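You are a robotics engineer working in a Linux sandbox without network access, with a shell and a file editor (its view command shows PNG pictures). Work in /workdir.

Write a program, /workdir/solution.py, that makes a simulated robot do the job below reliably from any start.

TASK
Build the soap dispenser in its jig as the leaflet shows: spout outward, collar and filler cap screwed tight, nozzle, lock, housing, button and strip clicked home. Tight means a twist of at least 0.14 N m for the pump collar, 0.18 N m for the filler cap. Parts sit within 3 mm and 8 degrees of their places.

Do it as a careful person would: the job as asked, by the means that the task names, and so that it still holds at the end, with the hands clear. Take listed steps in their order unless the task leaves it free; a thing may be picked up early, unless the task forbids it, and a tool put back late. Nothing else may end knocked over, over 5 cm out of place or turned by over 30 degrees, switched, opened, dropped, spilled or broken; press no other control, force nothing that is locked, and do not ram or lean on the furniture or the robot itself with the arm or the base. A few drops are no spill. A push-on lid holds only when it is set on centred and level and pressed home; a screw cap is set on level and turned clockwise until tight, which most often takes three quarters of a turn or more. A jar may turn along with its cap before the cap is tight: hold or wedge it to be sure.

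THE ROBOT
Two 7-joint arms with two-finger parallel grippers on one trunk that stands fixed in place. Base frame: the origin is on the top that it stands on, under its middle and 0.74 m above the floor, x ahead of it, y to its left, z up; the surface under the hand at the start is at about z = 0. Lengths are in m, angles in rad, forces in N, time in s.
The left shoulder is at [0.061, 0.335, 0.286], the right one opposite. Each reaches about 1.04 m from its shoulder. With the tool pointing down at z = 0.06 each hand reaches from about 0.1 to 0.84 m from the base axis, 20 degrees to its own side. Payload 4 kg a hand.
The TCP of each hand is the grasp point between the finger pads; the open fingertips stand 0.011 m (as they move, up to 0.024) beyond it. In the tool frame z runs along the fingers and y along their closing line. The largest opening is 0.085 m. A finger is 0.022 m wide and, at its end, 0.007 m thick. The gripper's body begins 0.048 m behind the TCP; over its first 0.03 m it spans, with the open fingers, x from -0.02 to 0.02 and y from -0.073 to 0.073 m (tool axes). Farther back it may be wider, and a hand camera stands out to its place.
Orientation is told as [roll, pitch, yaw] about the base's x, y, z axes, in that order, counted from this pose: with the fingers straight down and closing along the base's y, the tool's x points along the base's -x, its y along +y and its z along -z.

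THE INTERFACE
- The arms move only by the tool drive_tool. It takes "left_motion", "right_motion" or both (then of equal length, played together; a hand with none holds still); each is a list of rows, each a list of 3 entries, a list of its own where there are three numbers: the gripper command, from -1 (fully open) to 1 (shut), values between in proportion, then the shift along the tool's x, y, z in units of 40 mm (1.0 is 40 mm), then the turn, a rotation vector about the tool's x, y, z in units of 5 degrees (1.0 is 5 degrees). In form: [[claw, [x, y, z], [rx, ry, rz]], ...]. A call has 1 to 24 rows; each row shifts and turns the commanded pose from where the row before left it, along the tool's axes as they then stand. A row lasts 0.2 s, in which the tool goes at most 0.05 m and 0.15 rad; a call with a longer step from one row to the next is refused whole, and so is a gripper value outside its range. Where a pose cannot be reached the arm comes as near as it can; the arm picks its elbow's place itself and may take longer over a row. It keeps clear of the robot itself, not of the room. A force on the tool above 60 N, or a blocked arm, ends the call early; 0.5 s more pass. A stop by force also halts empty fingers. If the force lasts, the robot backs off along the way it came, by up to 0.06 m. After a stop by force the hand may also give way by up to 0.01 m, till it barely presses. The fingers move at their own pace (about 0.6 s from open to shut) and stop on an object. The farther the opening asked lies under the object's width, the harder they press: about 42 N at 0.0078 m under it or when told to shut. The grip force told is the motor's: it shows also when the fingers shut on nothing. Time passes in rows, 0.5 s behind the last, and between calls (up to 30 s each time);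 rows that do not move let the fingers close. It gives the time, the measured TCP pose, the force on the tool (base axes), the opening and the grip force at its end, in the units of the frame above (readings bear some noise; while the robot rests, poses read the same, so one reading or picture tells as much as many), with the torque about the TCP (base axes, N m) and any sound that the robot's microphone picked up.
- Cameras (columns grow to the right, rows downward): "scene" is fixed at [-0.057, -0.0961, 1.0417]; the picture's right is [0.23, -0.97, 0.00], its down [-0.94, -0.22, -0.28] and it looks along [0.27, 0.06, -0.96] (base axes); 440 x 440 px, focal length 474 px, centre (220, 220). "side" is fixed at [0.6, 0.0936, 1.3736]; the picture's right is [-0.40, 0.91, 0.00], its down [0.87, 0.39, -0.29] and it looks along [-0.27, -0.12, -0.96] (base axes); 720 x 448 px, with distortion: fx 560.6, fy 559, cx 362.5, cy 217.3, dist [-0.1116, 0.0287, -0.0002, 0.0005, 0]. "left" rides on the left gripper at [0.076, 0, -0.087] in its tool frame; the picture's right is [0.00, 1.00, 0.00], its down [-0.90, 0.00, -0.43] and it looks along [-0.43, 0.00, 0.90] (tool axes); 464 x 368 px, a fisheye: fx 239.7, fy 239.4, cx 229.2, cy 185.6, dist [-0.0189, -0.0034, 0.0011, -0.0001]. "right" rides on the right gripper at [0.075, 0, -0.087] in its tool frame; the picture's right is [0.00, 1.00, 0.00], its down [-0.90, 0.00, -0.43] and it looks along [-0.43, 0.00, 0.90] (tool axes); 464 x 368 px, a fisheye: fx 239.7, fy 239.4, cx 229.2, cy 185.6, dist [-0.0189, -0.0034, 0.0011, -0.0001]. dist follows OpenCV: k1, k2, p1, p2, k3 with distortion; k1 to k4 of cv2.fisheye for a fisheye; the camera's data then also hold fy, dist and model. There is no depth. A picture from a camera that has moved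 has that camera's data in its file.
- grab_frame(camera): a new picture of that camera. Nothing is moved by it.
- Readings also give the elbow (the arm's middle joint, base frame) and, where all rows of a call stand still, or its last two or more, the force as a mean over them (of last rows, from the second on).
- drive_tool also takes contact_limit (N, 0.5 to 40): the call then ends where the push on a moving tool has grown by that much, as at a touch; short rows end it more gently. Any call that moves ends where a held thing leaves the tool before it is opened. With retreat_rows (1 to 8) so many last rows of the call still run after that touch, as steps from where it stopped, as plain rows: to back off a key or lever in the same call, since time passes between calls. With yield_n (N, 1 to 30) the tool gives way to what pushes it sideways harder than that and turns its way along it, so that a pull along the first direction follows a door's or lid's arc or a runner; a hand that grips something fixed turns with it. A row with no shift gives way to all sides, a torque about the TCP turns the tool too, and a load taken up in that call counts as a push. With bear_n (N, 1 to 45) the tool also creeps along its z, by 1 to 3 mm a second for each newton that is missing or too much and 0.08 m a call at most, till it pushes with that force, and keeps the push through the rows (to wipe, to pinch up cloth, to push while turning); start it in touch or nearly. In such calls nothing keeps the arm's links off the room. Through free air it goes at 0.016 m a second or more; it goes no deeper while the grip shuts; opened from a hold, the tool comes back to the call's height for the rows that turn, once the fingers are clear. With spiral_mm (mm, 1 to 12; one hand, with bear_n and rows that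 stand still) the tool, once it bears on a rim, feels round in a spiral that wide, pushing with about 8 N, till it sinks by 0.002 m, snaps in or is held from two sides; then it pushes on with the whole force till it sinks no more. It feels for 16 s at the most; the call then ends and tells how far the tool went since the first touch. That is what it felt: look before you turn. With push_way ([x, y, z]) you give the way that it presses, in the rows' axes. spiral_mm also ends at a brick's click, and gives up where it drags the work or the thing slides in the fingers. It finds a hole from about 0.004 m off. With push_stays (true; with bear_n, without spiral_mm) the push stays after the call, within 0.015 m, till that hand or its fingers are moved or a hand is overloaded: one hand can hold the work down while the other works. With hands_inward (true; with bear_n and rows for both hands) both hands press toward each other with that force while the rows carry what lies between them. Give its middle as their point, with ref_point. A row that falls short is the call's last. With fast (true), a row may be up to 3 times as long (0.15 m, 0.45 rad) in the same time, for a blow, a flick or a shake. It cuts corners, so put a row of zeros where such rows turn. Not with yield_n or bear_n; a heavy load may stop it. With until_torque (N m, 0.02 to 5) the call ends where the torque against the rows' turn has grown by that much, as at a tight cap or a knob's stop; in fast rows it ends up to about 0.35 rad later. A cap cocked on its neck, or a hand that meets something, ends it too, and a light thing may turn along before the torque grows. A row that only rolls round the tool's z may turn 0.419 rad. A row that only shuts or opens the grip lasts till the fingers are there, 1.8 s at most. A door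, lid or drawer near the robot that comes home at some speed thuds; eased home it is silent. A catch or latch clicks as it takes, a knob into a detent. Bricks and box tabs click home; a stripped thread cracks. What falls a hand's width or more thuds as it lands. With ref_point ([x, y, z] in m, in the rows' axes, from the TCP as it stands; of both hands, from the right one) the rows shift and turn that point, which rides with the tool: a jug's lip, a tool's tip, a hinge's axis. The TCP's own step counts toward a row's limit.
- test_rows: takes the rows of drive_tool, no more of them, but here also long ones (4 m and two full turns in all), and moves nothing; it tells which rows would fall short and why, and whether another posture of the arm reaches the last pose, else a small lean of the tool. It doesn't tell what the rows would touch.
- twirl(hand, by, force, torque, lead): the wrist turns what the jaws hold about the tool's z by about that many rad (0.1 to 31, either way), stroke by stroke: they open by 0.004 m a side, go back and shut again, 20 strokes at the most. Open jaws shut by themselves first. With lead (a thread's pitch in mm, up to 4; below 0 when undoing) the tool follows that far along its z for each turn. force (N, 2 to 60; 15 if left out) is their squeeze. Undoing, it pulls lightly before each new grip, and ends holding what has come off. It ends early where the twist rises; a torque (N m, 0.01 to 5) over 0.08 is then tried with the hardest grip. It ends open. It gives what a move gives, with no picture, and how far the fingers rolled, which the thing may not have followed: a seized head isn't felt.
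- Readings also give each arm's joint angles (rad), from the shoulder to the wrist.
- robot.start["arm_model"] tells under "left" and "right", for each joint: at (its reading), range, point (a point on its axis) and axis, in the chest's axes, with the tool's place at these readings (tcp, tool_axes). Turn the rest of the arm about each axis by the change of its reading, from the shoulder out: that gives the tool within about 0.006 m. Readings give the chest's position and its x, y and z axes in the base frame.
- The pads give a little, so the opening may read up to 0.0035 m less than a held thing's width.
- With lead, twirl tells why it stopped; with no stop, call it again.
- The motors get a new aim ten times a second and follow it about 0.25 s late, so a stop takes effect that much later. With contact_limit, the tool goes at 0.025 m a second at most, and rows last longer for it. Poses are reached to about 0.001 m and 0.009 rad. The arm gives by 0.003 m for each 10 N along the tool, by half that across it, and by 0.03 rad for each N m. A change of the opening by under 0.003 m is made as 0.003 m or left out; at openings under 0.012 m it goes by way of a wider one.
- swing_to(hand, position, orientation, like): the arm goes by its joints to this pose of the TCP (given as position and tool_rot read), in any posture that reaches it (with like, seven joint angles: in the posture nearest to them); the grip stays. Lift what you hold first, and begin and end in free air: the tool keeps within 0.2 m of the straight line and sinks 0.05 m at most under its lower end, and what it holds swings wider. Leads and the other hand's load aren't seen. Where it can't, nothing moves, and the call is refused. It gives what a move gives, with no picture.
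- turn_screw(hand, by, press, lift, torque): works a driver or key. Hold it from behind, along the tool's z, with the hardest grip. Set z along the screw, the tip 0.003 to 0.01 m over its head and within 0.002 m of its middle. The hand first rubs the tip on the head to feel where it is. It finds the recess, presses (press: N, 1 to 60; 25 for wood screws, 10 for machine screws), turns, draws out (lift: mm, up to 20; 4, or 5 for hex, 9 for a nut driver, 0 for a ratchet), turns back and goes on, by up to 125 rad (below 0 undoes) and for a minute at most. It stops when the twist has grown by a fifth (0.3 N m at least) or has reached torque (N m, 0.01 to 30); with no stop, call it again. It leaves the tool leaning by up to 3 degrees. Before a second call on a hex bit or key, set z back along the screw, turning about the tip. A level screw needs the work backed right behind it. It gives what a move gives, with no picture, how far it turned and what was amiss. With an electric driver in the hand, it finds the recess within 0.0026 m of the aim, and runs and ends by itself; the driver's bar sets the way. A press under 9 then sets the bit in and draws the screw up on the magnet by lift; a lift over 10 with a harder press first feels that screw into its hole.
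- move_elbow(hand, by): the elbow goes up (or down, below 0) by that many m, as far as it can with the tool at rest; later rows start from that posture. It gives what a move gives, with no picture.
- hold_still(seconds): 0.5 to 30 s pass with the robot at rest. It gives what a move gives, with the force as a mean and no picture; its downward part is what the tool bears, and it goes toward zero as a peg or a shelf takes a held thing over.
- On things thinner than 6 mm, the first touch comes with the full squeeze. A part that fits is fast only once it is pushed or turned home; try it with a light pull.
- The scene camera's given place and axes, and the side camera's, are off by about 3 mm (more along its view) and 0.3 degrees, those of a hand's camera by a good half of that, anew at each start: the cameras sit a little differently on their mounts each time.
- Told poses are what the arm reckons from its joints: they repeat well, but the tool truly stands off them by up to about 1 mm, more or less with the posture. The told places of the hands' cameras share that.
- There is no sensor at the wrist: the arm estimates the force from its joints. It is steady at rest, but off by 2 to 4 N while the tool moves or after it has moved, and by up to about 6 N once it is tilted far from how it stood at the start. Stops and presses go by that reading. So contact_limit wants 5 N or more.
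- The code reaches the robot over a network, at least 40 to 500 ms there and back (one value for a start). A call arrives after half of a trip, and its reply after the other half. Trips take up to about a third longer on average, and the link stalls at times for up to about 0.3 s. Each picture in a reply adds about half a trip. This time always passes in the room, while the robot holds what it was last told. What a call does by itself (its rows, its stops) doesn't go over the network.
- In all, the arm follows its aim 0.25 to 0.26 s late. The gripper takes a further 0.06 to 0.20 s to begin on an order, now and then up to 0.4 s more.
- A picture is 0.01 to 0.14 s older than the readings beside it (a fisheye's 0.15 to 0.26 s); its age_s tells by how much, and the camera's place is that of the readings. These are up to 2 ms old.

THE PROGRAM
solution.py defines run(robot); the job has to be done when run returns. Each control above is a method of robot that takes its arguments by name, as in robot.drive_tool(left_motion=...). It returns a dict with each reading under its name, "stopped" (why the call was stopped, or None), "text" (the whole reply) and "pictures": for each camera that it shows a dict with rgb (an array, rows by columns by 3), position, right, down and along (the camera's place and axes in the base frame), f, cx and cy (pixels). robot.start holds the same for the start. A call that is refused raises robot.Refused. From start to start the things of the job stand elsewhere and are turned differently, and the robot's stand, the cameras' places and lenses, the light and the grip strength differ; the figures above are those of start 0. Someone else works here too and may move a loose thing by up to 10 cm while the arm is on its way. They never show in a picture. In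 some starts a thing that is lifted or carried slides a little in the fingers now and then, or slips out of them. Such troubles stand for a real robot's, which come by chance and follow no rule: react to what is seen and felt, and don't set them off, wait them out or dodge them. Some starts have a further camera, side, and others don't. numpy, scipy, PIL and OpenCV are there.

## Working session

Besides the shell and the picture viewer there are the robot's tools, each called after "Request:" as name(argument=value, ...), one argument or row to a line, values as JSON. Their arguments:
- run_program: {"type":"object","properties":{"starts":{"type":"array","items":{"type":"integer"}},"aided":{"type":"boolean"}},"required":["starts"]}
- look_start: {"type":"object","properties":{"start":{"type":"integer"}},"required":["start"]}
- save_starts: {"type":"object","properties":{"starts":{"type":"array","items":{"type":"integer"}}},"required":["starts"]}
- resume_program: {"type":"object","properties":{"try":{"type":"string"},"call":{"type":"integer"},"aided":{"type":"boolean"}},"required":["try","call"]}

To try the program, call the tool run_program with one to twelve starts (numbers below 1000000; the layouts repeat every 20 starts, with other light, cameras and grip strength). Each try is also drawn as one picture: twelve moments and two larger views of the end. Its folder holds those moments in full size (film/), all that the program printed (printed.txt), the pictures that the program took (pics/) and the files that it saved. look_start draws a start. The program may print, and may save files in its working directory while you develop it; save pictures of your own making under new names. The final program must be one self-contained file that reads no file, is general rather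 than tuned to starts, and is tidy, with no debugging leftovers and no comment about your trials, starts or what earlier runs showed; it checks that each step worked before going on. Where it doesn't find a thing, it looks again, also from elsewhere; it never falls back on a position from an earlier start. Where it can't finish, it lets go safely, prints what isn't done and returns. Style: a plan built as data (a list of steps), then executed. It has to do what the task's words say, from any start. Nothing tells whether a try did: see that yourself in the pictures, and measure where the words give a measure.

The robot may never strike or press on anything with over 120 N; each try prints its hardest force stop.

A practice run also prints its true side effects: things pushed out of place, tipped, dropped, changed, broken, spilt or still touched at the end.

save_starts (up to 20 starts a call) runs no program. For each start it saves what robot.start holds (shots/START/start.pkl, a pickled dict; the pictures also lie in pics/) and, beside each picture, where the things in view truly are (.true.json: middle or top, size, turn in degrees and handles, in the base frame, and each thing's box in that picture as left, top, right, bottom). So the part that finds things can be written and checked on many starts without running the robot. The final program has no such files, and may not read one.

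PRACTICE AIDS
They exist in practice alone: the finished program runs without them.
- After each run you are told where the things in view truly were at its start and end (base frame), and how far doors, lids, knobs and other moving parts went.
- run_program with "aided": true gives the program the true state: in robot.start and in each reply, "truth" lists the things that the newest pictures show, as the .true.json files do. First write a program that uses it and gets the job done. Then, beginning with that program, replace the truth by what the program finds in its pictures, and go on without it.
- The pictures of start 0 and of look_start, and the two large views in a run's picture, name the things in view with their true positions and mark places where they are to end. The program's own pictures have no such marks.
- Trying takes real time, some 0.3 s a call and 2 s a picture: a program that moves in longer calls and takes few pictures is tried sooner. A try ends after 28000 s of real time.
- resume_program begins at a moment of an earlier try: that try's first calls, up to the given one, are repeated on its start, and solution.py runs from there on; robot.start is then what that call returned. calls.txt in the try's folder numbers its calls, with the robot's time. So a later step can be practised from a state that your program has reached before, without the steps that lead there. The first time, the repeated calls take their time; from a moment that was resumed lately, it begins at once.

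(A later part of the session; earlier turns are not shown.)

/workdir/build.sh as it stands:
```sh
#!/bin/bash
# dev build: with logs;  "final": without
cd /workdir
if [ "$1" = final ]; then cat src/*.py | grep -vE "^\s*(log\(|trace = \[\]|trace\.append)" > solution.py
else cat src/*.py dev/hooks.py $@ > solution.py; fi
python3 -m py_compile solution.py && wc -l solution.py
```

```bash
cd /workdir && ./build.sh final && awk 'length>120' solution.py | head; sed -n 1,560p solution.py
```

```text
2243 solution.py
"""Builds the soap dispenser in its jig, in the order of the leaflet."""
from dataclasses import dataclass, field
from functools import cached_property, lru_cache
from itertools import islice, product

import cv2
import numpy as np
from scipy.optimize import linear_sum_assignment
from scipy.spatial import ConvexHull
from scipy.spatial.transform import Rotation

MM = 0.001
DEG = np.pi / 180
UP = np.array([0.0, 0.0, 1.0])
DOWN_FRAME = np.diag([-1.0, 1.0, -1.0])


class Trouble(Exception):
    """A step did not work out."""


def first(option):
    return option[0]


# ---------------------------------------------------------------- geometry

def rot_x(a):
    c, s = np.cos(a), np.sin(a)
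    return np.array([[1.0, 0, 0], [0, c, -s], [0, s, c]])


def rot_y(a):
    c, s = np.cos(a), np.sin(a)
    return np.array([[c, 0, s], [0, 1.0, 0], [-s, 0, c]])


def rot_z(a):
    c, s = np.cos(a), np.sin(a)
    return np.array([[c, -s, 0], [s, c, 0], [0, 0, 1.0]])


def rot_about(vector):
    return cv2.Rodrigues(np.asarray(vector, float))[0]


def turn_vector(matrix):
    return Rotation.from_matrix(matrix).as_rotvec()


def wrap(angle, period=2 * np.pi):
    return (angle + period / 2) % period - period / 2


def length(v):
    return np.linalg.norm(v, axis=-1)


def unit(v):
    return v / (length(v)[..., None] + 1e-12)


class Pose:
    """A rigid frame; poses compose with @, and calling one maps points out of it."""

    def __init__(self, p=(0, 0, 0), R=None):
        self.p = np.array(p, float)
        self.R = np.eye(3) if R is None else np.array(R, float)

    def __matmul__(self, other):
        return Pose(self(other.p), self.R @ other.R)

    def __call__(self, points):
        return np.asarray(points, float) @ self.R.T + self.p

    def inv(self):
        return Pose(-self.p @ self.R, self.R.T)

    def moved(self, shift):
        return Pose(self.p + shift, self.R)

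    def raised(self, height):
        return self.moved(UP * height)

    def changed(self, values):
        """Shifted along its own axes by the first three values, and turned about them by the last three."""
        return self @ Pose(values[:3], rot_about(values[3:]))

    def at_least(self, height):
        return self.raised(max(0.0, height - self.p[2]))

    def towards(self, other, share):
        turn = rot_about(turn_vector(self.R.T @ other.R) * share)
        return Pose(self.p + (other.p - self.p) * share, self.R @ turn)

    def steps_to(self, other, count):
        return [self.towards(other, share) for share in np.linspace(0, 1, count + 1)[1:]]

    def angle_to(self, other):
        return np.arccos(np.clip((np.sum(self.R * other.R) - 1) / 2, -1, 1))

    @property
    def yaw(self):
        return np.arctan2(-self.R[0, 1], self.R[1, 1])

    @property
    def tilt(self):
        return np.arccos(np.clip(self.R[2, 2], -1, 1))


def play(x=0, y=0, z=0, roll=0, pitch=0, yaw=0):
    """Values for Pose.changed, from mm and degrees."""
    return np.array([x * MM, y * MM, z * MM, roll * DEG, pitch * DEG, yaw * DEG])


def pointing_down(yaw, lean=0.0):
    """Tool axes for fingers that point down, leant about their closing line."""
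    return rot_z(yaw) @ rot_y(lean) @ DOWN_FRAME
# ---------------------------------------------------------------- the arms and the room

SIDES = {"left": 1.0, "right": -1.0}
SHOULDER = np.array([0.06, 0.33, 0.2857])
UPPER_ARM, FOREARM, HAND = 0.4209, 0.3145, 0.3095
JOINT_LOW = np.array([-2.85, -2.0, -1.0, 0.29, -1.5, -0.5, -2.85])
JOINT_HIGH = np.array([2.85, 2.0, 1.0, 2.49, 1.5, 1.94, 2.85])
WRIST_BEND = 0.3
FULL_OPENING = 0.085
TURN_STEP = 0.14
RISING_GAPS = [(0.025, 0.011), (0.05, 0.015), (0.07, 0.018)]


def other_hand(hand):
    return "left" if hand == "right" else "right"


def forward(hand, q):
    """The tool's pose and the places of shoulder, elbow and wrist. The arms are mirror images."""
    mirror = np.diag([1, SIDES[hand], 1])
    upper = rot_z(-q[0]) @ rot_y(q[1])
    fore = upper @ rot_z(q[2]) @ rot_y(q[3])
    elbow = SHOULDER + upper[:, 2] * UPPER_ARM
    wrist = elbow + fore[:, 2] * FOREARM
    tool = fore @ rot_z(q[4]) @ rot_y(q[5]) @ rot_z(q[6] + np.pi)
    return (Pose(mirror @ (wrist + tool[:, 2] * HAND), mirror @ tool @ mirror),
            np.array([SHOULDER, elbow, wrist]) @ mirror)


def inverse(hand, pose):
    """Joint angles for a pose, with the elbow straight over the line from shoulder to wrist."""
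    mirror = np.diag([1, SIDES[hand], 1])
    tool = mirror @ pose.R @ mirror
    reach = mirror @ pose.p - tool[:, 2] * HAND - SHOULDER
    q1 = -np.arctan2(reach[1], reach[0])
    q4 = np.arccos(np.clip((reach @ reach - UPPER_ARM ** 2 - FOREARM ** 2) / (2 * UPPER_ARM * FOREARM), -1, 1))
    q2 = np.arctan2(length(reach[:2]), reach[2]) - np.arctan2(FOREARM * np.sin(q4), UPPER_ARM + FOREARM * np.cos(q4))
    wrist = (rot_z(-q1) @ rot_y(q2 + q4)).T @ tool
    q5 = wrap(np.arctan2(wrist[1, 2], wrist[0, 2]), np.pi)
    q6 = np.arctan2(wrist[:2, 2] @ [np.cos(q5), np.sin(q5)], wrist[2, 2])
    roll = (rot_z(q5) @ rot_y(q6)).T @ wrist
    return np.array([q1, q2, 0.0, q4, q5, q6, wrap(np.arctan2(roll[1, 0], roll[0, 0]) - np.pi)])


def tip_depth(opening):
    """How far the fingertips stand beyond the TCP."""
    return 0.011 + 0.05715 * (np.sqrt(1 - (opening / 0.1143 - 0.103) ** 2) - 0.767)


def lattice(x, y, z, gap):
    axes = [np.linspace(a, b, max(2, int(np.ceil((b - a) / gap)) + 1)) for a, b in (x, y, z)]
    return np.stack(np.meshgrid(*axes), -1).reshape(-1, 3)


@lru_cache(maxsize=64)
def hand_shape(opening):
    """Points on the fingers, and on the rest of the hand, in the tool frame."""
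    y, tip = opening / 2, tip_depth(opening)
    finger = np.vstack([lattice((-0.011, 0.011), (y, y + 0.007), (tip - 0.038, tip), 0.0056),
                        lattice((-0.007, 0.007), (y + 0.012, y + 0.013), (tip - 0.038, tip - 0.007), 0.008)])
    link = np.vstack([lattice((-0.018, 0.018), (y, y + 0.031), (tip - 0.056, tip - 0.044), 0.016),
                      lattice((-0.02, 0.02), (0.0, 0.072), (-0.095, -0.062), 0.02)])
    body = np.vstack([link, link * [1, -1, 1],
                      lattice((-0.056, 0.04), (-0.036, 0.036), (-0.16, -0.085), 0.026),
                      lattice((0.06, 0.09), (-0.02, 0.02), (-0.115, -0.086), 0.02),
                      lattice((0.09, 0.1), (-0.02, 0.02), (-0.115, -0.1), 0.02),
                      lattice((0.04, 0.088), (-0.046, 0.046), (-0.2, -0.157), 0.031),
                      lattice((-0.04, 0.04), (-0.04, 0.04), (-0.34, -0.19), 0.04)])
    return np.vstack([finger, finger * [1, -1, 1]]), body


def limb_points(hand, q):
    """Points along the arm, also as it stands when the elbow swivels aside to ease a wrist that is bent sideways."""
    shoulder, elbow, wrist = forward(hand, q)[1]
    swivel = SIDES[hand] * np.sign(q[4] * q[5]) * np.clip(1.6 * (abs(q[4]) - 0.45), 0, 0.9)
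    elbows = elbow, shoulder + rot_about(unit(wrist - shoulder) * swivel) @ (elbow - shoulder)
    return np.vstack([limb for bend in elbows
                      for limb in (np.linspace(shoulder, bend, 7)[3:], np.linspace(bend, wrist, 7))])


@dataclass
class Block:
    """An obstacle: a box whose upright edges may be rounded."""
    pose: Pose
    half: tuple
    radius: float = 0.0


def upright_block(x, y, z, radius=0.0):
    low, high = np.array([x, y, z], float).T
    return Block(Pose((low + high) / 2), (high - low) / 2, radius)


def arm_blocks(hand, q):
    tool, joints = forward(hand, q)
    blocks = [Block(tool @ Pose((0.02, 0, -0.16)), (0.082, 0.075, 0.185))]
    for a, b in zip(joints, joints[1:]):
        z = unit(b - a)
        x = unit(np.cross(z, [0.1, 1, 0]))
        blocks.append(Block(Pose((a + b) / 2, np.stack([x, np.cross(z, x), z], 1)),
                            (0.06, 0.06, length(b - a) / 2 + 0.05), 0.06))
    return blocks


class Room:
    """Distances to a set of blocks; those over FAR are not told apart."""
    FAR = 0.12

    def __init__(self, blocks):
        self.centres = np.array([b.pose.p for b in blocks])
        self.axes = np.array([b.pose.R for b in blocks])
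        self.radii = np.array([b.radius for b in blocks])
        self.cores = np.array([b.half for b in blocks]) - self.radii[:, None] * [1, 1, 0]

    def distances(self, points, among):
        q = np.abs((points[None] - self.centres[among, None]) @ self.axes[among]) - self.cores[among, None]
        side = (np.hypot(np.maximum(q[..., 0], 0), np.maximum(q[..., 1], 0))
                + np.minimum(np.maximum(q[..., 0], q[..., 1]), 0) - self.radii[among, None])
        return np.hypot(np.maximum(side, 0), np.maximum(q[..., 2], 0)) + np.minimum(np.maximum(side, q[..., 2]), 0)

    def gap(self, points):
        middle = points.mean(0)
        rough, radius = self.distances(middle[None], slice(None))[:, 0], length(points - middle).max() + MM
        return self.distances(points, rough < min(rough.min() + radius, self.FAR) + radius).min(initial=self.FAR)

    def hand_gaps(self, tool, opening):
        """The gaps of the fingers and of the rest of the hand."""
        return [self.gap(tool(points)) for points in hand_shape(round(opening, 3))]

    def way_out(self, tool, opening):
        """The shift for each metre that a hand rises from a pose: straight up or, where that is tight, backward."""
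        def spare(way):
            return min(self.hand_gaps(tool.moved(way * rise), opening)[1] - needed for rise, needed in RISING_GAPS)

        return UP if spare(UP) > 0 else max((UP, tool.R[:, 2] / min(tool.R[2, 2], -0.4)), key=spare)

    def posture(self, hand, poses, joints=7):
        """The joint angles for poses that follow each other, if so many joints stay in range and the limbs clear."""
        qs = np.array([inverse(hand, pose) for pose in poses])
        fits = (qs > JOINT_LOW) & (qs < JOINT_HIGH) & (abs(np.diff(qs, axis=0, prepend=qs[:1])) < 1.2)
        if fits[:, :joints].all() and all(self.gap(limb_points(hand, q)) > 0.075 for q in qs):
            return list(qs)
        return None


def joint_path(hand, start, goal, q_start, q_goal, step):
    """Poses from start to goal as an even turn of all joints gives them, but at an even climb."""
    def pose_at(share):
        tool = forward(hand, q_start + share * (q_goal - q_start))[0]
        tool.p[2] = start.p[2] + share * (goal.p[2] - start.p[2])
        return tool

    poses = [pose_at(share) for share in np.linspace(0, 1, 9)]
    pace = max(max(length(b.p - a.p) / step, a.angle_to(b) / TURN_STEP)
               for a, b in zip(poses, poses[1:]))
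    return [pose_at(share) for share in np.linspace(0, 1, int(8.4 * pace) + 2)[1:-1]] + [goal]


# ---------------------------------------------------------------- driving

STILL = [0.0, 0.0, 0.0]


class Slipped(Trouble):
    """The part has left the fingers."""


class OutOfReach(Trouble):
    """The arm could not follow its rows, or found no way for a swing."""


class Arm:
    """One arm: keeps its commanded pose and turns poses into rows."""

    def __init__(self, rig, hand):
        self.rig, self.hand = rig, hand
        self.claw = -1.0
        self.aim = self.pose
        self.mount = Pose()
        self.load = None
        self.clicked = False

    def reading(self, name):
        return self.rig.readings[f"{self.hand}_{name}"]

    @property
    def pose(self):
        turn = Rotation.from_euler("xyz", self.reading("tool_rot")).as_matrix()
        return Pose(self.reading("position"), turn @ DOWN_FRAME)

    @property
    def joints(self):
        return np.array(self.reading("joint angles"))

    @property
    def width(self):
        return self.reading("width")

    @property
    def force(self):
        return np.array(self.reading("wrist_force"))

    @property
    def holds(self):
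        return self.reading("gripper_force") > 0.5 and self.width > 0.003

    def grips(self, width):
        return self.holds and abs(self.width - width) < max(0.0028, 0.085 * width)

    def rows(self, path, step, turn_step=TURN_STEP):
        rows = []
        for start, goal in zip([self.aim] + path, path):
            turn = turn_vector(start.R.T @ goal.R)
            n = max(1, int(np.ceil(max(length(goal.p - start.p) / step, length(turn) / turn_step))))
            shift = (goal.p - start.p) / n
            rows += [[self.claw, ((start.R @ rot_about(turn * i / n)).T @ shift / 0.04).tolist(),
                      (turn / n / (5 * DEG)).tolist()] for i in range(n)]
        return rows

    def drive(self, rows, goal, **options):
        for done in range(0, len(rows), 24):
            reply = self.rig.call("drive_tool", **{f"{self.hand}_motion": rows[done:done + 24]}, **options)
            self.clicked |= "snap" in reply["text"]
            self.check(reply)
            if "out of reach" in reply["text"]:
                self.aim = self.pose
                raise OutOfReach(f"the {self.hand} arm fell short")
        self.aim = goal

    def check(self, reply):
        if reply["stopped"]:
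            self.aim = self.pose
            if "left the tool" in reply["stopped"]:
                raise Slipped("it slipped in the fingers")
            raise Trouble(f"the {self.hand} arm was stopped: {reply['stopped']}")

    def go(self, *path, step=0.04, **options):
        """Goes straight from pose to pose, by so much a row."""
        rows = [row for row in self.rows(list(path), step, 1.06 * TURN_STEP) if np.abs(row[1:]).max() > 1e-6]
        self.drive(rows, path[-1], **options)

    def in_reach(self, path):
        waypoints = path[::-1 - len(path) // 20][::-1]
        reply = self.rig.call("test_rows", **{f"{self.hand}_motion": self.rows(waypoints, 9.0, 9.0)})
        return "every row is in reach" in reply["text"]

    def swing(self, goal, joints):
        angles = Rotation.from_matrix(goal.R @ DOWN_FRAME).as_euler("xyz")
        self.check(self.rig.call("swing_to", hand=self.hand, position=goal.p.tolist(),
                                 orientation=angles.tolist(), like=joints.tolist()))
        self.aim = goal

    def jaws(self, opening):
        self.claw = float(np.clip(1 - 2 * opening / FULL_OPENING, -1, 1))
        self.drive([[self.claw, STILL, STILL]], self.aim)

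    def rest(self):
        self.rig.call("hold_still", seconds=0.5)

    def look(self):
        self.rest()
        picture = self.rig.call("grab_frame", camera=self.hand)["pictures"][self.hand]
        return View(picture, self.pose, self.width, self.mount)


class Rig:
    """The robot with its newest readings."""

    def __init__(self, robot):
        self.robot = robot
        self.readings = dict(robot.start)
        self.arms = {hand: Arm(self, hand) for hand in SIDES}

    def call(self, control, **arguments):
        try:
            reply = getattr(self.robot, control)(**arguments)
        except self.robot.Refused as refusal:
            raise OutOfReach(f"{control} was refused: {refusal}") from None
        self.readings.update(reply)
        return reply


# ---------------------------------------------------------------- shapes

CORNERS = np.array([(1, 1), (-1, 1), (-1, -1), (1, -1)])


class Solid:
    """A section of (radius, height) corners, in mm, swept round an axis or round a rectangle."""
    GRAIN = 0.1 * MM

    def __init__(self, section, at=(0, 0, 0), box=None, turn=None):
        self.section = np.array(section, float) * MM
        self.pose = Pose(np.array(at, float) * MM, turn)
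        self.box = None if box is None else np.array(box, float) * MM
        half = self.section[:, 0].max() + (np.zeros(2) if box is None else self.box)
        self.low = np.r_[-half, self.section[:, 1].min()]
        self.high = np.r_[half, self.section[:, 1].max()]

    @cached_property
    def filled(self):
        """The section as a raster, drawn in a little so that the solid does not hide its own surface."""
        cells = np.round((self.section - [0, self.low[2]]) / self.GRAIN).astype(np.int32) + [0, 4]
        cells[cells[:, 0] == 0, 0] = -9
        filled = np.zeros(cells.max(0)[::-1] + 4, np.uint8)
        cv2.fillPoly(filled, [cells], 1)
        return cv2.erode(filled, np.ones((5, 5), np.uint8)) > 0

    def contains(self, points):
        x, y, z = np.moveaxis(points, -1, 0)
        radius = np.hypot(x, y) if self.box is None else np.maximum(abs(x) - self.box[0], abs(y) - self.box[1])
        rows, columns = self.filled.shape
        return self.filled[np.clip((z - self.low[2]) / self.GRAIN + 4.5, 0, rows - 1).astype(int),
                           np.clip(radius / self.GRAIN + 0.5, 0, columns - 1).astype(int)]

    def hides(self, points, eye):
        way = eye - points + 1e-9
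        a, b = (self.low - points) / way, (self.high - points) / way
        enter, leave = np.minimum(a, b).max(1).clip(0, 1), np.maximum(a, b).min(1).clip(0, 1)
        hit = enter < leave
        shares = enter[hit, None] + (leave - enter)[hit, None] * np.linspace(0, 1, 40) ** 1.5
        hit[hit] = self.contains(points[hit, None] + shares[..., None] * way[hit, None]).any(1)
        return hit

    def ring(self, radius, height, count=20):
        if self.box is not None:
            return np.c_[CORNERS * (self.box + radius), np.full(4, height)]
        angles = np.arange(count) * 2 * np.pi / count
        return np.stack([radius * np.cos(angles), radius * np.sin(angles), np.full(count, height)], 1)

    def bands(self):
        """The lower and upper ring of each stretch of the outer wall."""
        return [self.pose([self.ring(*a), self.ring(*b)])
                for a, b in zip(self.section, self.section[1:]) if b[1] > a[1]]

    def blocks(self):
        """A block for each stretch of the outer wall; an open box has one for each of its sides."""
        bore = self.section[:, 0].min()
        for (r, z), (r2, z2) in zip(self.section, self.section[1:]):
            r, middle = max(r, r2), self.pose @ Pose(UP * (z + z2) / 2)
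            if z2 <= z:
                continue
            if self.box is None:
                yield Block(middle, (r, r, (z2 - z) / 2), r)
            elif bore == 0:
                yield Block(middle, (*self.box + r, (z2 - z) / 2))
            else:
                for way, side in product(np.eye(2), (1, -1)):
                    yield Block(middle @ Pose([*side * way * (self.box + (r + bore) / 2), 0]),
                                (*np.where(way, (r - bore) / 2, self.box + r), (z2 - z) / 2))

    def edges(self, eye, gap):
        """Points on the creases, and on the outline as seen from eye, with their directions."""
        found = []

        def line(a, b):
            count = int(length(b - a) / gap + 0.3)
            shares = (np.arange(count)[:, None] + 0.5) / max(count, 1)
            found.append((a + shares * (b - a), np.tile(unit(b - a), (count, 1))))

        for (r, z), (r2, z2) in zip(self.section, np.roll(self.section, -1, 0)):
            if r == 0:
                continue
            if self.box is not None:
                here, there = self.ring(r, z), self.ring(r2, z2)
                for k in range(4):
                    line(here[k], here[k - 1])
                    if z != z2:
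                        line(here[k], there[k])
                continue
            points = self.ring(r, z, max(10, int(2 * np.pi * r / gap)))
            found.append((points, unit(np.cross(UP, points))))
            cosine = (r + (eye[2] - z) * (r2 - r) / (z2 - z)) / length(eye[:2]) if z2 > z else 1.0
            for side in (-1, 1) if abs(cosine) < 1 else ():
                out = rot_z(np.arctan2(eye[1], eye[0]) + side * np.arccos(cosine))[:, 0]
                line(out * r + UP * z, out * r2 + UP * z2)
        return np.vstack([f[0] for f in found]), np.vstack([f[1] for f in found])


def post(radius, low, high, bore=0.0, **where):
    return Solid([(bore, low), (radius, low), (radius, high), (bore, high)], **where)


def brick(half_x, half_y, low, high, at=(0, 0, 0), turn=None):
    least = min(half_x, half_y)
    return post(least, low, high, at=at, box=(half_x - least, half_y - least), turn=turn)


class Shape:
    """Solids that move together."""

    def __init__(self, *solids):
        self.solids = solids
        self.bands = [band for solid in solids for band in solid.bands()]
        self.points = np.vstack([band.reshape(-1, 3) for band in self.bands])
        self.breaks = np.cumsum([band.size // 3 for band in self.bands])[:-1]
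        self.low, self.high = self.points.min(0), self.points.max(0)
        self.middle, self.size = (self.low + self.high) / 2, self.high - self.low

    @cached_property
    def faces(self):
        """Polygons that enclose the shape, with points along their sides, as a fisheye bends them."""
        faces = []
        for band in self.bands:
            low, high = band[:, ::1 + band.shape[1] // 20]
            faces += [low, high] + [np.array([low[k - 1], low[k], high[k], high[k - 1]]) for k in range(len(low))]
        return [np.linspace(face, np.roll(face, -1, 0), 8, False, axis=1).reshape(-1, 3) for face in faces]

    @cached_property
    def undersides(self):
        """The outward directions of the sides on which the shape lies stably."""
        planes = ConvexHull(self.points - self.middle).equations
        normals, heights = planes[:, :3], -planes[:, 3]
        cosines = normals @ normals.T
        supported = heights[:, None] * cosines < heights + 1e-5
        lowest_near = (cosines < 0.94) | (heights[:, None] < heights + 1e-4)
        return normals[(supported & lowest_near).all(1)]

    def blocks(self, pose):
        return [Block(pose @ block.pose, block.half, block.radius) for solid in self.solids for block in solid.blocks()]

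    def hides(self, points, eye):
        frames = [solid.pose.inv() for solid in self.solids]
        return np.any([solid.hides(frame(points), frame(eye)) for solid, frame in zip(self.solids, frames)], 0)

    def edges(self, eye, gap):
        found = [(solid.pose, *solid.edges(solid.pose.inv()(eye), gap)) for solid in self.solids]
        return np.vstack([pose(p) for pose, p, _ in found]), np.vstack([t @ pose.R.T for pose, _, t in found])


def finger_shape(opening):
    """What the hand's own camera sees of the hand, in the tool frame."""
    y, tip = opening / 2 / MM, tip_depth(opening) / MM
    pieces = [(11, 3.6, tip - 38, tip, y + 3.6), (7.5, 3.5, tip - 38, tip - 6, y + 10.2),
              (14, 12, tip - 62, tip - 37, y + 11), (19, 40, tip - 75, tip - 48, y + 37)]
    return Shape(brick(38, 45, -100, -72),
                 *[brick(dx, dy, low, high, (0, side * at, 0)) for dx, dy, low, high, at in pieces for side in (-1, 1)])


# ---------------------------------------------------------------- cameras and edge fitting

GREY = np.float32([0.22, 0.12])
```

```bash
cd /workdir && sed -n 560,1010p solution.py
```

```text
GREY = np.float32([0.22, 0.12])
EDGE_CONTRAST = 10.0


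class View:
    """A picture of a hand's camera. Its mount is the correction of the camera's told place."""

    def __init__(self, picture, tool, opening, mount):
        self.image = picture["rgb"].astype(np.float32)
        self.told = Pose(picture["position"], np.stack([picture[k] for k in ("right", "down", "along")], 1))
        self.focal = np.array([picture["f"], picture["fy"]])
        self.centre = np.array([picture["cx"], picture["cy"]])
        self.bend = np.r_[np.array(picture["dist"])[::-1], 1.0]
        self.size = np.array(self.image.shape[1::-1])
        self.tool, self.opening = tool, opening
        self.set_mount(mount)

    def set_mount(self, mount):
        self.pose = self.told @ mount
        hand = self.cover([(finger_shape(self.opening), self.tool)])
        lit = np.zeros_like(hand)
        cv2.circle(lit, tuple(self.centre.astype(int).tolist()), int(0.99 * self.focal[0]), 1, -1)
        self.open = cv2.erode(lit & ~hand, np.ones((5, 5), np.uint8), borderValue=0) > 0

    @cached_property
    def tone(self):
        """Red and blue against green, and brightness, in logarithms and as compared with the green mat."""
        red, green, blue = np.moveaxis(np.log(cv2.GaussianBlur(self.image, (0, 0), 0.7) + 12), 2, 0)
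        tone = np.dstack([red - green, blue - green, (red + green + blue) / 3])
        mat = self.open & (tone[..., 0] < -0.1) & (tone[..., 1] < -0.03)
        return tone - np.median(tone[mat if mat.any() else self.open], 0)

    @cached_property
    def marks(self):
        """From -1 where the mat shows to 1 where something else does; shadows do not count."""
        hue = self.tone[..., :2] / GREY
        mat = (length(hue) < 0.6)[..., None] * self.open[..., None] * np.float32([1, 1])
        local = cv2.blur(hue * mat, (41, 41)) / (cv2.blur(mat, (41, 41)) + 0.02)
        change = length(hue - local)
        full = np.maximum(length(1 - local), 0.8 * cv2.dilate(change, np.ones((5, 5), np.uint8)))
        marks = np.clip(4 * change / full - 1.9, -1, 1).astype(np.float32)
        return cv2.morphologyEx(marks, cv2.MORPH_CLOSE, np.ones((3, 3), np.uint8))

    def lens(self, points):
        """Pixels of points that are given in the camera's frame."""
        aside = np.hypot(points[..., 0], points[..., 1]) + 1e-12
        angle = np.arctan2(aside, points[..., 2]).clip(0, 1.7)
        scale = angle * np.polyval(self.bend, angle ** 2) / aside
        return self.centre + self.focal * points[..., :2] * scale[..., None]

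    def project(self, points):
        return self.lens(self.pose.inv()(points))

    def ground(self, pixels, height=0.0):
        """Where the rays through pixels meet a level plane."""
        flat = (np.asarray(pixels, float) - self.centre) / self.focal
        angle = bent = length(flat)
        for _ in range(4):
            angle = bent / np.polyval(self.bend, angle ** 2)
        rays = np.concatenate([unit(flat) * np.sin(angle)[..., None], np.cos(angle)[..., None]], -1) @ self.pose.R.T
        return self.pose.p + rays * ((height - self.pose.p[2]) / np.minimum(rays[..., 2:], -0.02))

    def mat_points(self, height=0.0):
        return self.ground(np.stack(np.meshgrid(*map(np.arange, self.size)), -1), height)

    def changes(self, before):
        """From -1 where an earlier view from the same place shows the same to 1 where it does not; shadows count 0."""
        old = cv2.remap(before.tone, before.project(self.mat_points(0.02)).astype(np.float32), None, cv2.INTER_LINEAR)
        near = np.ones((3, 3), np.uint8)
        more, less = np.maximum(self.tone - cv2.dilate(old, near), 0), np.maximum(cv2.erode(old, near) - self.tone, 0)
        change = np.max([length((more + less)[..., :2]) / 0.05, more[..., 2] / 0.06, less[..., 2] / 0.5], 0)
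        return np.where(change > 1, 1, np.where(less[..., 2] > 0.05, 0, -1)).astype(np.float32)

    def lookup(self, picture, pixels):
        column, row = np.moveaxis(np.clip(np.round(pixels), 0, self.size - 1).astype(int), -1, 0)
        return picture[row, column]

    def sees(self, points):
        return self.lookup(self.open, self.project(points))

    def cover(self, things):
        """The pixels that these shapes cover at their poses."""
        mask = np.zeros(self.image.shape[:2], np.uint8)
        for shape, pose in things:
            for face in shape.faces:
                points = self.pose.inv()(pose(face))
                if (points[:, 2] > 0).any():
                    cv2.fillPoly(mask, [np.round(self.lens(points) * 8).astype(np.int32)], 1, cv2.LINE_8, 3)
        return mask

    def patch(self, points, breaks, pose, border):
        """The outline of some convex clusters of points in a patch of its own, and the patch's first pixel."""
        pixels = self.project(pose(points))
        corner = np.floor(pixels.min(0)).astype(int) - border
        mask = np.zeros((np.ceil(pixels.max(0)).astype(int) + border + 1 - corner)[::-1], np.uint8)
        for hull in np.split(np.round((pixels - corner) * 8).astype(np.int32), breaks):
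            cv2.fillConvexPoly(mask, cv2.convexHull(hull), 1, cv2.LINE_8, 3)
        return mask, corner

    def pixel_size(self, point):
        return length(point - self.pose.p) / self.focal[0]


class Tracing:
    """The edges that a group of shapes should show in one view, kept in the group's frame."""

    def __init__(self, view, frame, members, others=(), spacing=3.0):
        self.view = view
        eye, found = view.pose.p, []
        placed = [(shape, frame @ pose) for shape, pose in members]
        for shape, pose in placed:
            points, ways = shape.edges(pose.inv()(eye), spacing * view.pixel_size(pose(shape.middle)))
            found.append((pose(points), ways @ pose.R.T))
        points, ways = np.vstack([f[0] for f in found]), np.vstack([f[1] for f in found])
        shown = view.sees(points)
        for shape, pose in placed + list(others):
            shown[shown] = ~shape.hides(pose.inv()(points[shown]), pose.inv()(eye))
        self.points, self.ways = frame.inv()(points[shown]), ways[shown] @ frame.R

    def contrast(self, seen_as, reach):
        """Each point's pixel, the edge's normal, and the contrast along it in steps of half a pixel."""
        pixels = self.view.lens(seen_as(self.points))
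        along = unit(self.view.lens(seen_as(self.points + 1e-4 * self.ways)) - pixels)
        normal = along[:, ::-1] * [-1, 1]
        steps = np.arange(-2 * reach - 1, 2 * reach + 2)[None, :, None] / 2
        colours = sum(cv2.remap(self.view.image, (pixels[:, None] + steps * normal[:, None] + k * along[:, None])
                                .astype(np.float32), None, cv2.INTER_CUBIC) for k in (-1, 0, 1)) / 3
        return pixels, normal, length(colours[:, 2:] - colours[:, :-2])

    def match(self, seen_as, reach):
        """The nearest clear edge for each point: its pixel, the normal, and a weight."""
        pixels, normal, contrast = self.contrast(seen_as, reach + 1)
        inner = contrast[:, 1:-1]
        offsets = np.arange(-2 * reach - 1, 2 * reach + 2) / 2
        merit = (inner >= contrast[:, 2:]) * (inner > contrast[:, :-2]) * inner / (1 + (1.5 * offsets / reach) ** 2)
        rows, best = np.arange(len(pixels)), merit.argmax(1)
        before, peak, after = (contrast[rows, best + k] for k in range(3))
        offset = offsets[best] + 0.5 * np.clip(0.5 * (before - after) / (before - 2 * peak + after - 1e-9), -1, 1)
        weight = (merit.max(1) > 0) * peak ** 2 / (peak ** 2 + EDGE_CONTRAST ** 2)
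        return pixels + offset[:, None] * normal, normal, weight


@dataclass
class Fit:
    """The values found, the share of the expected edge points that the pictures bear out, and their number."""
    values: np.ndarray
    support: float
    count: int


def edge_slopes(tracing, seen_as, values, normal):
    """The pixels at these values, and how far each value moves them along the normals."""
    def pixels(v):
        return tracing.view.lens(seen_as(v)(tracing.points))

    here = pixels(values)
    return here, np.stack([((pixels(values + step) - here) * normal).sum(1) * 1e5
                           for step in np.eye(len(values)) * 1e-5], 1)


def search_edges(tracing, seen_as, spans):
    """The values, within their spans round zero, at which the most edges meet contrast."""
    zero = np.zeros(len(spans))
    _, slopes = edge_slopes(tracing, seen_as, zero, tracing.contrast(seen_as(zero), 0)[1])
    travel = np.percentile(abs(slopes), 90, axis=0) * spans
    reach = int(min(40, travel.sum() + 2))
    contrast = tracing.contrast(seen_as(zero), reach)[2]
    crest = np.maximum(contrast - 0.7 * cv2.blur(contrast, (11, 1)), 0)
    merit = crest / (crest + 0.6 * EDGE_CONTRAST)
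    axes = [np.linspace(-span, span, 2 * int(min(pixels, 14)) + 1) if pixels >= 1 else [0.0]
            for span, pixels in zip(spans, travel)]
    trials = np.array(list(product(*axes)))
    some = np.arange(0, len(merit), 1 + len(merit) // 300)
    columns = np.clip(np.round(2 * (reach + trials @ slopes[some].T)), 0, 4 * reach).astype(int)
    return trials[merit[some, columns].sum(1).argmax()]


def fit_edges(tracings, spreads, values, reaches=(2, 2, 1)):
    """Least squares for values that place each tracing in its camera's frame; they are expected near zero."""
    stiffness = np.diag((0.6 / (np.array(spreads) + 1e-6)) ** 2)
    for reach in reaches:
        matches = [tracing.match(seen_as(values), reach) for tracing, seen_as in tracings]
        misses, slopes = [], []
        for (tracing, seen_as), (target, normal, _) in zip(tracings, matches):
            pixels, slope = edge_slopes(tracing, seen_as, values, normal)
            misses.append(((target - pixels) * normal).sum(1))
            slopes.append(slope)
        miss, slope = np.concatenate(misses), np.vstack(slopes)
        strength, change = np.concatenate([m[2] for m in matches]), np.zeros(len(values))
        for width in (1.0, 0.7, 0.5, 0.5):
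            weight = strength / (1 + ((miss - slope @ change) / (width * reach ** 0.5)) ** 2)
            firmness = slope.T @ (slope * weight[:, None]) + stiffness
            change = np.linalg.solve(firmness, slope.T @ (weight * miss) - stiffness @ values)
        values = values + change
    met = strength * np.exp(-((miss - slope @ change) / 0.9) ** 2)
    return Fit(values, met.mean(), len(met))


def settle(views, pose, members, spans, spreads, others=()):
    """Shapes that move together, moved from pose till their edges meet those in the views.

    The best match is sought within the spans; from there the pose gives way by about the spreads.
    """
    for search in (True, False) if spans.any() else (False,):
        tracings = [Tracing(view, pose, members, others) for view in views]
        pairs = [(t, lambda v, t=t, at=pose: t.view.pose.inv() @ at.changed(v)) for t in tracings if len(t.points) > 12]
        if not pairs:
            return pose, Fit(play(), 0.0, 0)
        if search:
            pose = pose.changed(search_edges(*max(pairs, key=lambda pair: len(pair[0].points)), spans))
    fit = fit_edges(pairs, spreads, play())
    return pose.changed(fit.values), fit


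# ---------------------------------------------------------------- the workplace and the kit, in mm

ROBOT = Shape(post(53, 0, 85), brick(96, 32, 75, 130, (-24, 0, 0)), brick(111, 30, 100, 1200, (-89, 0, 0)),
              *[post(50, 0, 340, at=(60, 330 * side, 0)) for side in SIDES.values()])
BOARD = Shape(brick(56, 150, 0, 10), Solid([(34.7, 10), (39.7, 10), (39.7, 16), (34.7, 16)], box=(0, 92)),
              *[post(3.9, 10, 11.5, at=(46 * i, 140.4 * j, 0)) for i, j in CORNERS])
PLATE = Shape(brick(33, 125, 10, 14),
              Solid([(25.5, 14), (29.7, 14), (29.7, 37.4), (27.9, 37.4), (25.5, 33)], (0, -32.35, 0), (0, 37.6)),
              brick(25.5, 3, 14, 24, (0, -77, 0)),
              Solid([(17.4, 14), (26, 14), (26, 19.8), (23.2, 26.2), (19.25, 26.2), (17.4, 21.8)],
                    (0, 70.3, 0), (0, 0)),
              Solid([(8.1, 14), (11.4, 14), (11.4, 26.6), (8.9, 26.6), (8.1, 24.5)], (0, -113.4, 0)),
              Solid([(0, 14), (3.8, 14), (3.8, 21.5), (3.1, 23), (0, 23)], (0, 112.8, 0)),
              Solid([(0, 14), (5.6, 14), (5.6, 21), (5.0, 22), (0, 22)], (0, 9.6, 0)))
LEAFLET_FACE = brick(149, 210, -3, 0, (74.5, 0, 134.5), rot_y(-60 * DEG))
LEAFLET = Shape(LEAFLET_FACE, brick(96.5, 210, 0, 4, (96.5, 0, 0)), brick(50, 210, 0, 150, (143, 0, 0)))
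SURROUNDINGS = [upright_block((0.375, 1), (-2, 2), (0, 2)), upright_block((-1, 1), (0.61, 1), (0, 2)),
                upright_block((0.15, 1), (-1, -0.42), (0, 0.28))]
MAT = upright_block((-2, 2), (-2, 2), (-1, 0))
OWN_SIDE = (-0.37, 0.6)


class Part:
    """A part, in a frame on its underside whose x is the line on which the fingers close on it.

    tone: its colour as View.tone tells it; ways: how many ways round it fits, 0 if it is round;
    width: what the pads span; tip: the fingertips' height on it; squeeze: how much less the jaws are told;
    lying: how else it may be laid out, as (tilt, spin); pinches: how it is taken to be moved, the best way first,
    as (middle, axis, width); rights: the tilt from which it rocks back onto its foot;
    reversible: it fits either way up; spins: the pads do not set its turn, which matters; mirrors: it is shiny.
    """

    def __init__(self, name, solids, tone, ways, width, tip, squeeze=10, lying=(), pinches=(),
                 rights=20, reversible=False, spins=False, mirrors=False):
        self.name, self.shape, self.tone = name, Shape(*solids), np.array(tone)
        self.ways, self.width, self.tip, self.squeeze = ways, width * MM, tip * MM, squeeze * MM
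        self.turns = [Pose(R=rot_z(a)) for a in np.linspace(0, 2 * np.pi, ways or 24, endpoint=False)]
        self.pinches = [(np.array(middle) * MM, axis, span * MM)
                        for middle, axis, span in pinches or [((0, 0, tip + 4), 0, width)]]
        self.rights, self.reversible, self.spins, self.mirrors = rights * DEG, reversible, spins, mirrors
        self.rests = [self.resting(tilt * DEG, spin * DEG) for tilt, spin in [(0, 0), *lying]]

    def outline(self, pose):
        """The points that span what shows of the part; on its side, a shiny one mirrors the mat at its flanks."""
        return self.shape.points * ([0.8, 0.8, 1] if self.mirrors and abs(pose.R[2, 2]) < 0.7 else 1)

    def resting(self, tilt, spin):
        pose = Pose(R=rot_x(tilt) @ rot_z(spin))
        return pose.moved(-np.r_[pose(self.shape.middle)[:2], pose(self.shape.points)[:, 2].min()])

    @cached_property
    def sides(self):
        """The different rests into which the part can fall."""
        found = []
        for up in -self.shape.undersides:
            rest = self.resting(np.arccos(np.clip(up[2], -1, 1)), np.arctan2(*up[:2]) * (self.ways > 0))
            if not (self.reversible and up[2] < -0.9) and all((rest @ turn).R[2] @ other.R[2] < 0.985
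                                                              for turn, other in product(self.turns, found)):
                found.append(rest)
        return found

    def tidied(self, pose):
        """The same pose, but a round part has its x level and a reversible one its top up."""
        up = pose.R[:, 2] * (-1 if self.reversible and pose.tilt > np.pi / 2 + 0.01 else 1)
        tilt, yaw = np.arccos(np.clip(up[2], -1, 1)), np.arctan2(up[0], -up[1])
        axes = pose.R if self.ways else rot_z(yaw) @ rot_x(tilt)
        return Pose(pose(self.shape.middle), axes) @ Pose(-self.shape.middle)

    def dropped(self, pose):
        """Where the part comes to rest when it is let go on the mat."""
        down = -UP if pose.tilt < self.rights else min(self.shape.undersides, key=lambda way: way @ pose.R[2])
        axis = np.cross(UP, pose.R @ down)
        rest = self.tidied(Pose(R=rot_about(unit(axis) * np.arctan2(length(axis), -down @ pose.R[2])) @ pose.R))
        return rest.moved(np.r_[(pose(self.shape.middle) - rest(self.shape.middle))[:2],
                                -rest(self.shape.points)[:, 2].min()])


SEAL = Part("tank seal", [post(11.8, 0, 10, 6.2)], (0.61, -0.55, 0.05), 0, 22.4, 6, squeeze=1,
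            pinches=[((0, 0, 8), 0, 22.9), ((0, 0, 5), 2, 10)], reversible=True)
LOCK = Part("lock barrel", [Solid([(0, 0), (7.9, 0), (7.9, 26), (9.9, 26), (9.9, 32), (2.7, 32), (2.7, 26), (0, 26)])],
            (0.2, 0.1, 0.25), 0, 19.7, 23, lying=[(85.6, 0)],
            pinches=[((0, 0, 29), 0, 19.7), ((0, 0, 16), 2, 32), ((0, 0, 13), 0, 15.8)], mirrors=True)
NOZZLE = Part("soap nozzle", [Solid([(4, 0), (7.4, 0), (7.4, 25), (0, 25), (0, 10), (4, 10)]),
                              post(3.6, 0, 19, at=(0, 0, 19), turn=rot_x(-np.pi / 2))],
              (0.18, 0.13, -0.5), 1, 14.8, 12, lying=[(90, 101), (90, -101)],
              pinches=[((0, 5.8, 19), 1, 26.4), ((0, 0, 12.5), 2, 25), ((0, 0, 16), 0, 14.8)], spins=True)
BODY = Part("pump body", [brick(17.1, 17.1, 0, 27), post(12.4, 27, 39.5, 8.8)], (0.24, 0.09, 0.5), 4, 33.9, 16,
            pinches=[((0, 0, 18), 0, 33.9), ((0, 0, 35), 0, 24.8), ((0, 0, 8), 0, 33.9),
                     ((0, 0, 19.8), 2, 39.5)])
VALVE = Part("check valve", [Solid([(0, 0), (8.4, 0), (8.4, 3), (4.1, 3), (4.1, 19.5), (0, 19.5)])],
             (1.1, 0.0, -0.2), 0, 8.1, 15, rights=38,
             pinches=[((0, 0, 10), 0, 8.1), ((0, 0, 16), 0, 8.1), ((0, 0, 1.5), 0, 16.8), ((0, 0, 9.7), 2, 20)])
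SPRING = Part("pump spring", [post(8, 0, 21, 6.2)], (0.2, 0.1, 0.0), 0, 15.9, 15, squeeze=2,
              pinches=[((0, 0, 15), 0, 15.9), ((0, 0, 10.5), 2, 21)], reversible=True)
PISTON = Part("blue piston", [Solid([(0, 0), (8.4, 0), (8.4, 9.5), (4, 9.5), (4, 38), (0, 38)])],
              (-0.27, 0.53, -0.15), 0, 8.1, 26,
              pinches=[((0, 0, 23), 0, 8.1), ((0, 0, 6), 0, 16.8), ((0, 0, 32), 0, 8.1), ((0, 0, 19), 2, 38.5)])
COLLAR = Part("pump collar", [Solid([(13, 0), (16.9, 0), (16.9, 14), (4.5, 14), (4.5, 12), (13, 12)])],
              (0.23, 0.11, 0.7), 0, 33.4, 3, pinches=[((0, 0, 7), 0, 33.4), ((0, 0, 7), 2, 14)])
HOUSING = Part("pump housing", [Solid([(26, 0), (29, 0), (29, 48), (0, 48), (0, 45), (26, 45)], box=(0, 0)),
                                post(5.8, 44.9, 48.1)], (0.2, 0.16, -0.5), 4, 58, 33,
               pinches=[((0, 0, 26), 0, 58), ((0, 0, 37), 0, 58), ((0, 0, 14), 0, 58), ((0, 0, 24), 2, 48)])
BUTTON = Part("push button", [Solid([(4.3, 0), (22, 0), (22, 13.5), (20.6, 15), (0, 15), (0, 10), (4.3, 10)])],
              (0.21, 0.14, 0.3), 0, 43.5, 3, pinches=[((0, 0, 7), 0, 43.5), ((0, 0, 7.5), 2, 15)])
TANK = Part("soap tank", [brick(25.1, 62.7, 0, 39.5), post(13.5, 39.5, 55.5, 9.3, at=(0, -41.5, 0)),
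                          post(2.6, 39.5, 44.5), post(2.6, 39.5, 44.5, at=(0, 45.3, 0))],
            (0.25, 0.11, 0.8), 1, 49.9, 24,
            pinches=[*[((0, y, 24), 0, 49.9) for y in (0, 25, -25)], ((0, -41.5, 51), 1, 27),
                     ((10, 22, 20), 2, 39.5), ((-10, 22, 20), 2, 39.5)])
STRIP = Part("front strip", [brick(14, 36, 0, 11), brick(11.3, 33.3, 10.8, 11.1)], (0.2, 0.15, 0.05), 2, 28.1, 3,
             pinches=[((0, 0, 6), 0, 28.1), ((0, 0, 6), 1, 72), ((0, 22, 6), 0, 28.1), ((0, 0, 5.5), 2, 11)])
SIEVE = Part("filler sieve", [Solid([(0, 0), (8.7, 0), (8.7, 14), (12.5, 14), (12.5, 21), (7.7, 21), (7, 3), (0, 3)])],
             (-0.33, -0.25, 0.05), 0, 24.6, 16,
             pinches=[((0, 0, 17.5), 0, 24.6), ((0, 0, 7), 0, 17.4), ((0, 0, 10.5), 2, 21.5)])
CAP = Part("filler cap", [Solid([(14.5, 0), (18.1, 0), (18.1, 18), (0, 18), (0, 15), (14.5, 15)])],
           (0.49, 0.28, 0.67), 0, 35.7, 6, pinches=[((0, 0, 9), 0, 35.7), ((0, 0, 9), 2, 18)])
KIT = [SEAL, LOCK, NOZZLE, BODY, VALVE, SPRING, PISTON, COLLAR, HOUSING, BUTTON, TANK, STRIP, SIEVE, CAP]


# ---------------------------------------------------------------- what is known of the workplace

class Bench:
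    """The jig, the leaflet and the parts: loose ones in the base frame, seated ones in the plate's.

    upset: the parts that may lie any way up; astray: where parts were last before they went missing;
    mistaken: the places where a close look did not bear a part out.
    """

    def __init__(self):
        self.board = self.plate = self.leaflet = None
        self.loose, self.seated, self.astray = {}, {}, {}
        self.upset, self.mistaken = set(), []

    def note(self, part, pose):
        """Records where a part was seen; one on the mat that seems to stick in the jig is moved out of it."""
        room, points = Room(BOARD.blocks(self.board)), pose(part.shape.points)
        shifts = lattice((-0.005, 0.005), (-0.005, 0.005), (0, 0), MM)[::2] * (points[:, 2].min() < 0.003)
        shift = max(shifts, key=lambda shift: min(0.0, room.gap(points + shift)) - 0.5 * length(shift))
        self.loose[part] = pose.moved(shift)

    def lose(self, part):
        self.astray[part] = self.loose.pop(part)(part.shape.middle)

    def drop(self, part, place):
        self.astray[part] = place
        self.upset.add(part)

    def doubts(self, part, place):
        return sum(other is part and length((spot - place)[:2]) < 0.025 for other, spot in self.mistaken)

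    def missing(self):
        return [part for part in KIT if part not in self.loose and part not in self.seated]

    def lies_in(self, step):
        """Whether a loose part rests in its seat."""
        pose, home = self.loose[step.part], self.plate @ step.seat
        turned = step.part.ways and abs(wrap(pose.yaw - home.yaw, 2 * np.pi / step.part.ways)) > 6 * DEG
        return length(pose.p - home.p) < 0.004 and pose.tilt < 8 * DEG and not turned

    def owns(self, point):
        """Whether a place lies on this workplace, and not on the neighbour's."""
        x, y, _ = self.board.inv()(point)
        return x < 0.375 and OWN_SIDE[0] < y < OWN_SIDE[1]

    def assembly(self):
        return [(PLATE, Pose())] + [(part.shape, pose) for part, pose in self.seated.items()]

    def fixtures(self):
        found = [(ROBOT, Pose())]
        if self.board is not None:
            found += [(BOARD, self.board)] + [(shape, self.plate @ pose) for shape, pose in self.assembly()]
        return found + ([] if self.leaflet is None else [(LEAFLET, self.leaflet)])

    def things(self, but=None):
        return self.fixtures() + [(part.shape, pose) for part, pose in self.loose.items() if part is not but]

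    def blocks(self, but=None):
        blocks = [block for shape, pose in self.things(but) for block in shape.blocks(pose)]
        if self.board is not None:
            blocks += [Block(self.board @ block.pose, block.half) for block in SURROUNDINGS]
        return blocks


# ---------------------------------------------------------------- finding the jig and the leaflet

CELL = 0.004
MAP = np.stack(np.meshgrid(np.arange(-0.1, 1.1, CELL), np.arange(-0.7, 0.8, CELL), [0.0]), -1)[:, :, 0]


def top_views(views, pictures, height):
    """The pictures laid on a level map; NaN where a camera does not see it."""
    pixels = [view.project(MAP + UP * height) for view in views]
    return np.array([np.where(view.lookup(view.open, at), view.lookup(picture, at), np.nan)
                     for view, picture, at in zip(views, pictures, pixels)], np.float32)


def best_match(chart, pattern, yaws):
    """The level pose at which a pattern, a function of x and y, agrees best with a map, and how well."""
    reach = 75
    cells = np.stack(np.meshgrid(*[np.arange(-reach, reach + 1) * CELL] * 2), -1)
    found = []
    for yaw in yaws:
        kernel = pattern(*np.moveaxis(cells @ rot_z(yaw)[:2, :2], -1, 0)).astype(np.float32)
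        merit = cv2.filter2D(chart, -1, kernel / abs(kernel).sum(), borderType=cv2.BORDER_CONSTANT)
        found.append((merit.max(), Pose(MAP.reshape(-1, 3)[merit.argmax()], rot_z(yaw))))
    return max(found, key=first)


def find_jig(views):
    """The jig's wooden rim shows where it is."""
    def rim(x, y):
        out = np.maximum(abs(x) - 0.056, abs(y) - 0.15)
        return np.select([out < -0.022, out < 0, out < 0.016], [-0.5, 1, -0.5], 0)

    wood = [(view.tone[..., 0] > 0.2) & (view.tone[..., 1] < -0.04) for view in views]
    layers = top_views(views, wood, 0.01)
    chart = np.nansum(2 * layers - 1, 0) / np.isfinite(layers).sum(0).clip(1)
    merit, pose = best_match(chart.astype(np.float32), rim, np.arange(-40, 41, 4) * DEG)
    if merit < 0.35:
        raise Trouble("the jig is not in sight")
    view = min(views, key=lambda v: length(v.pose.p - pose.p) - v.sees(pose(BOARD.points)).mean())
    return settle([view], pose, [(BOARD, Pose())], play(6, 6, yaw=3), play(3, 3, 1, yaw=3))[0]


def calibrate(views, board):
    """The camera's mount and the poses of board and plate, from views of the jig all round one wrist roll."""
    level = Pose(R=views[0].told.R.T @ views[0].tool.R)

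    def remount(values):
        """A roll cannot tell a camera turned about the vertical from a turned jig, so that turn is left out."""
        return level @ Pose(values[:3], rot_about([*values[3:5], 0])) @ level.inv()

    def shifted(pose, tilt, values):
        return pose.changed(np.r_[values[:2], 0, tilt, values[2]])

    seen = [settle([view], board, [(BOARD, Pose())], play(9, 9, 5), play(3, 3, 3, yaw=1))[0] for view in views]
    board = plate = Pose(np.mean([pose.p for pose in seen], 0) * [1, 1, 0], seen[0].R)
```

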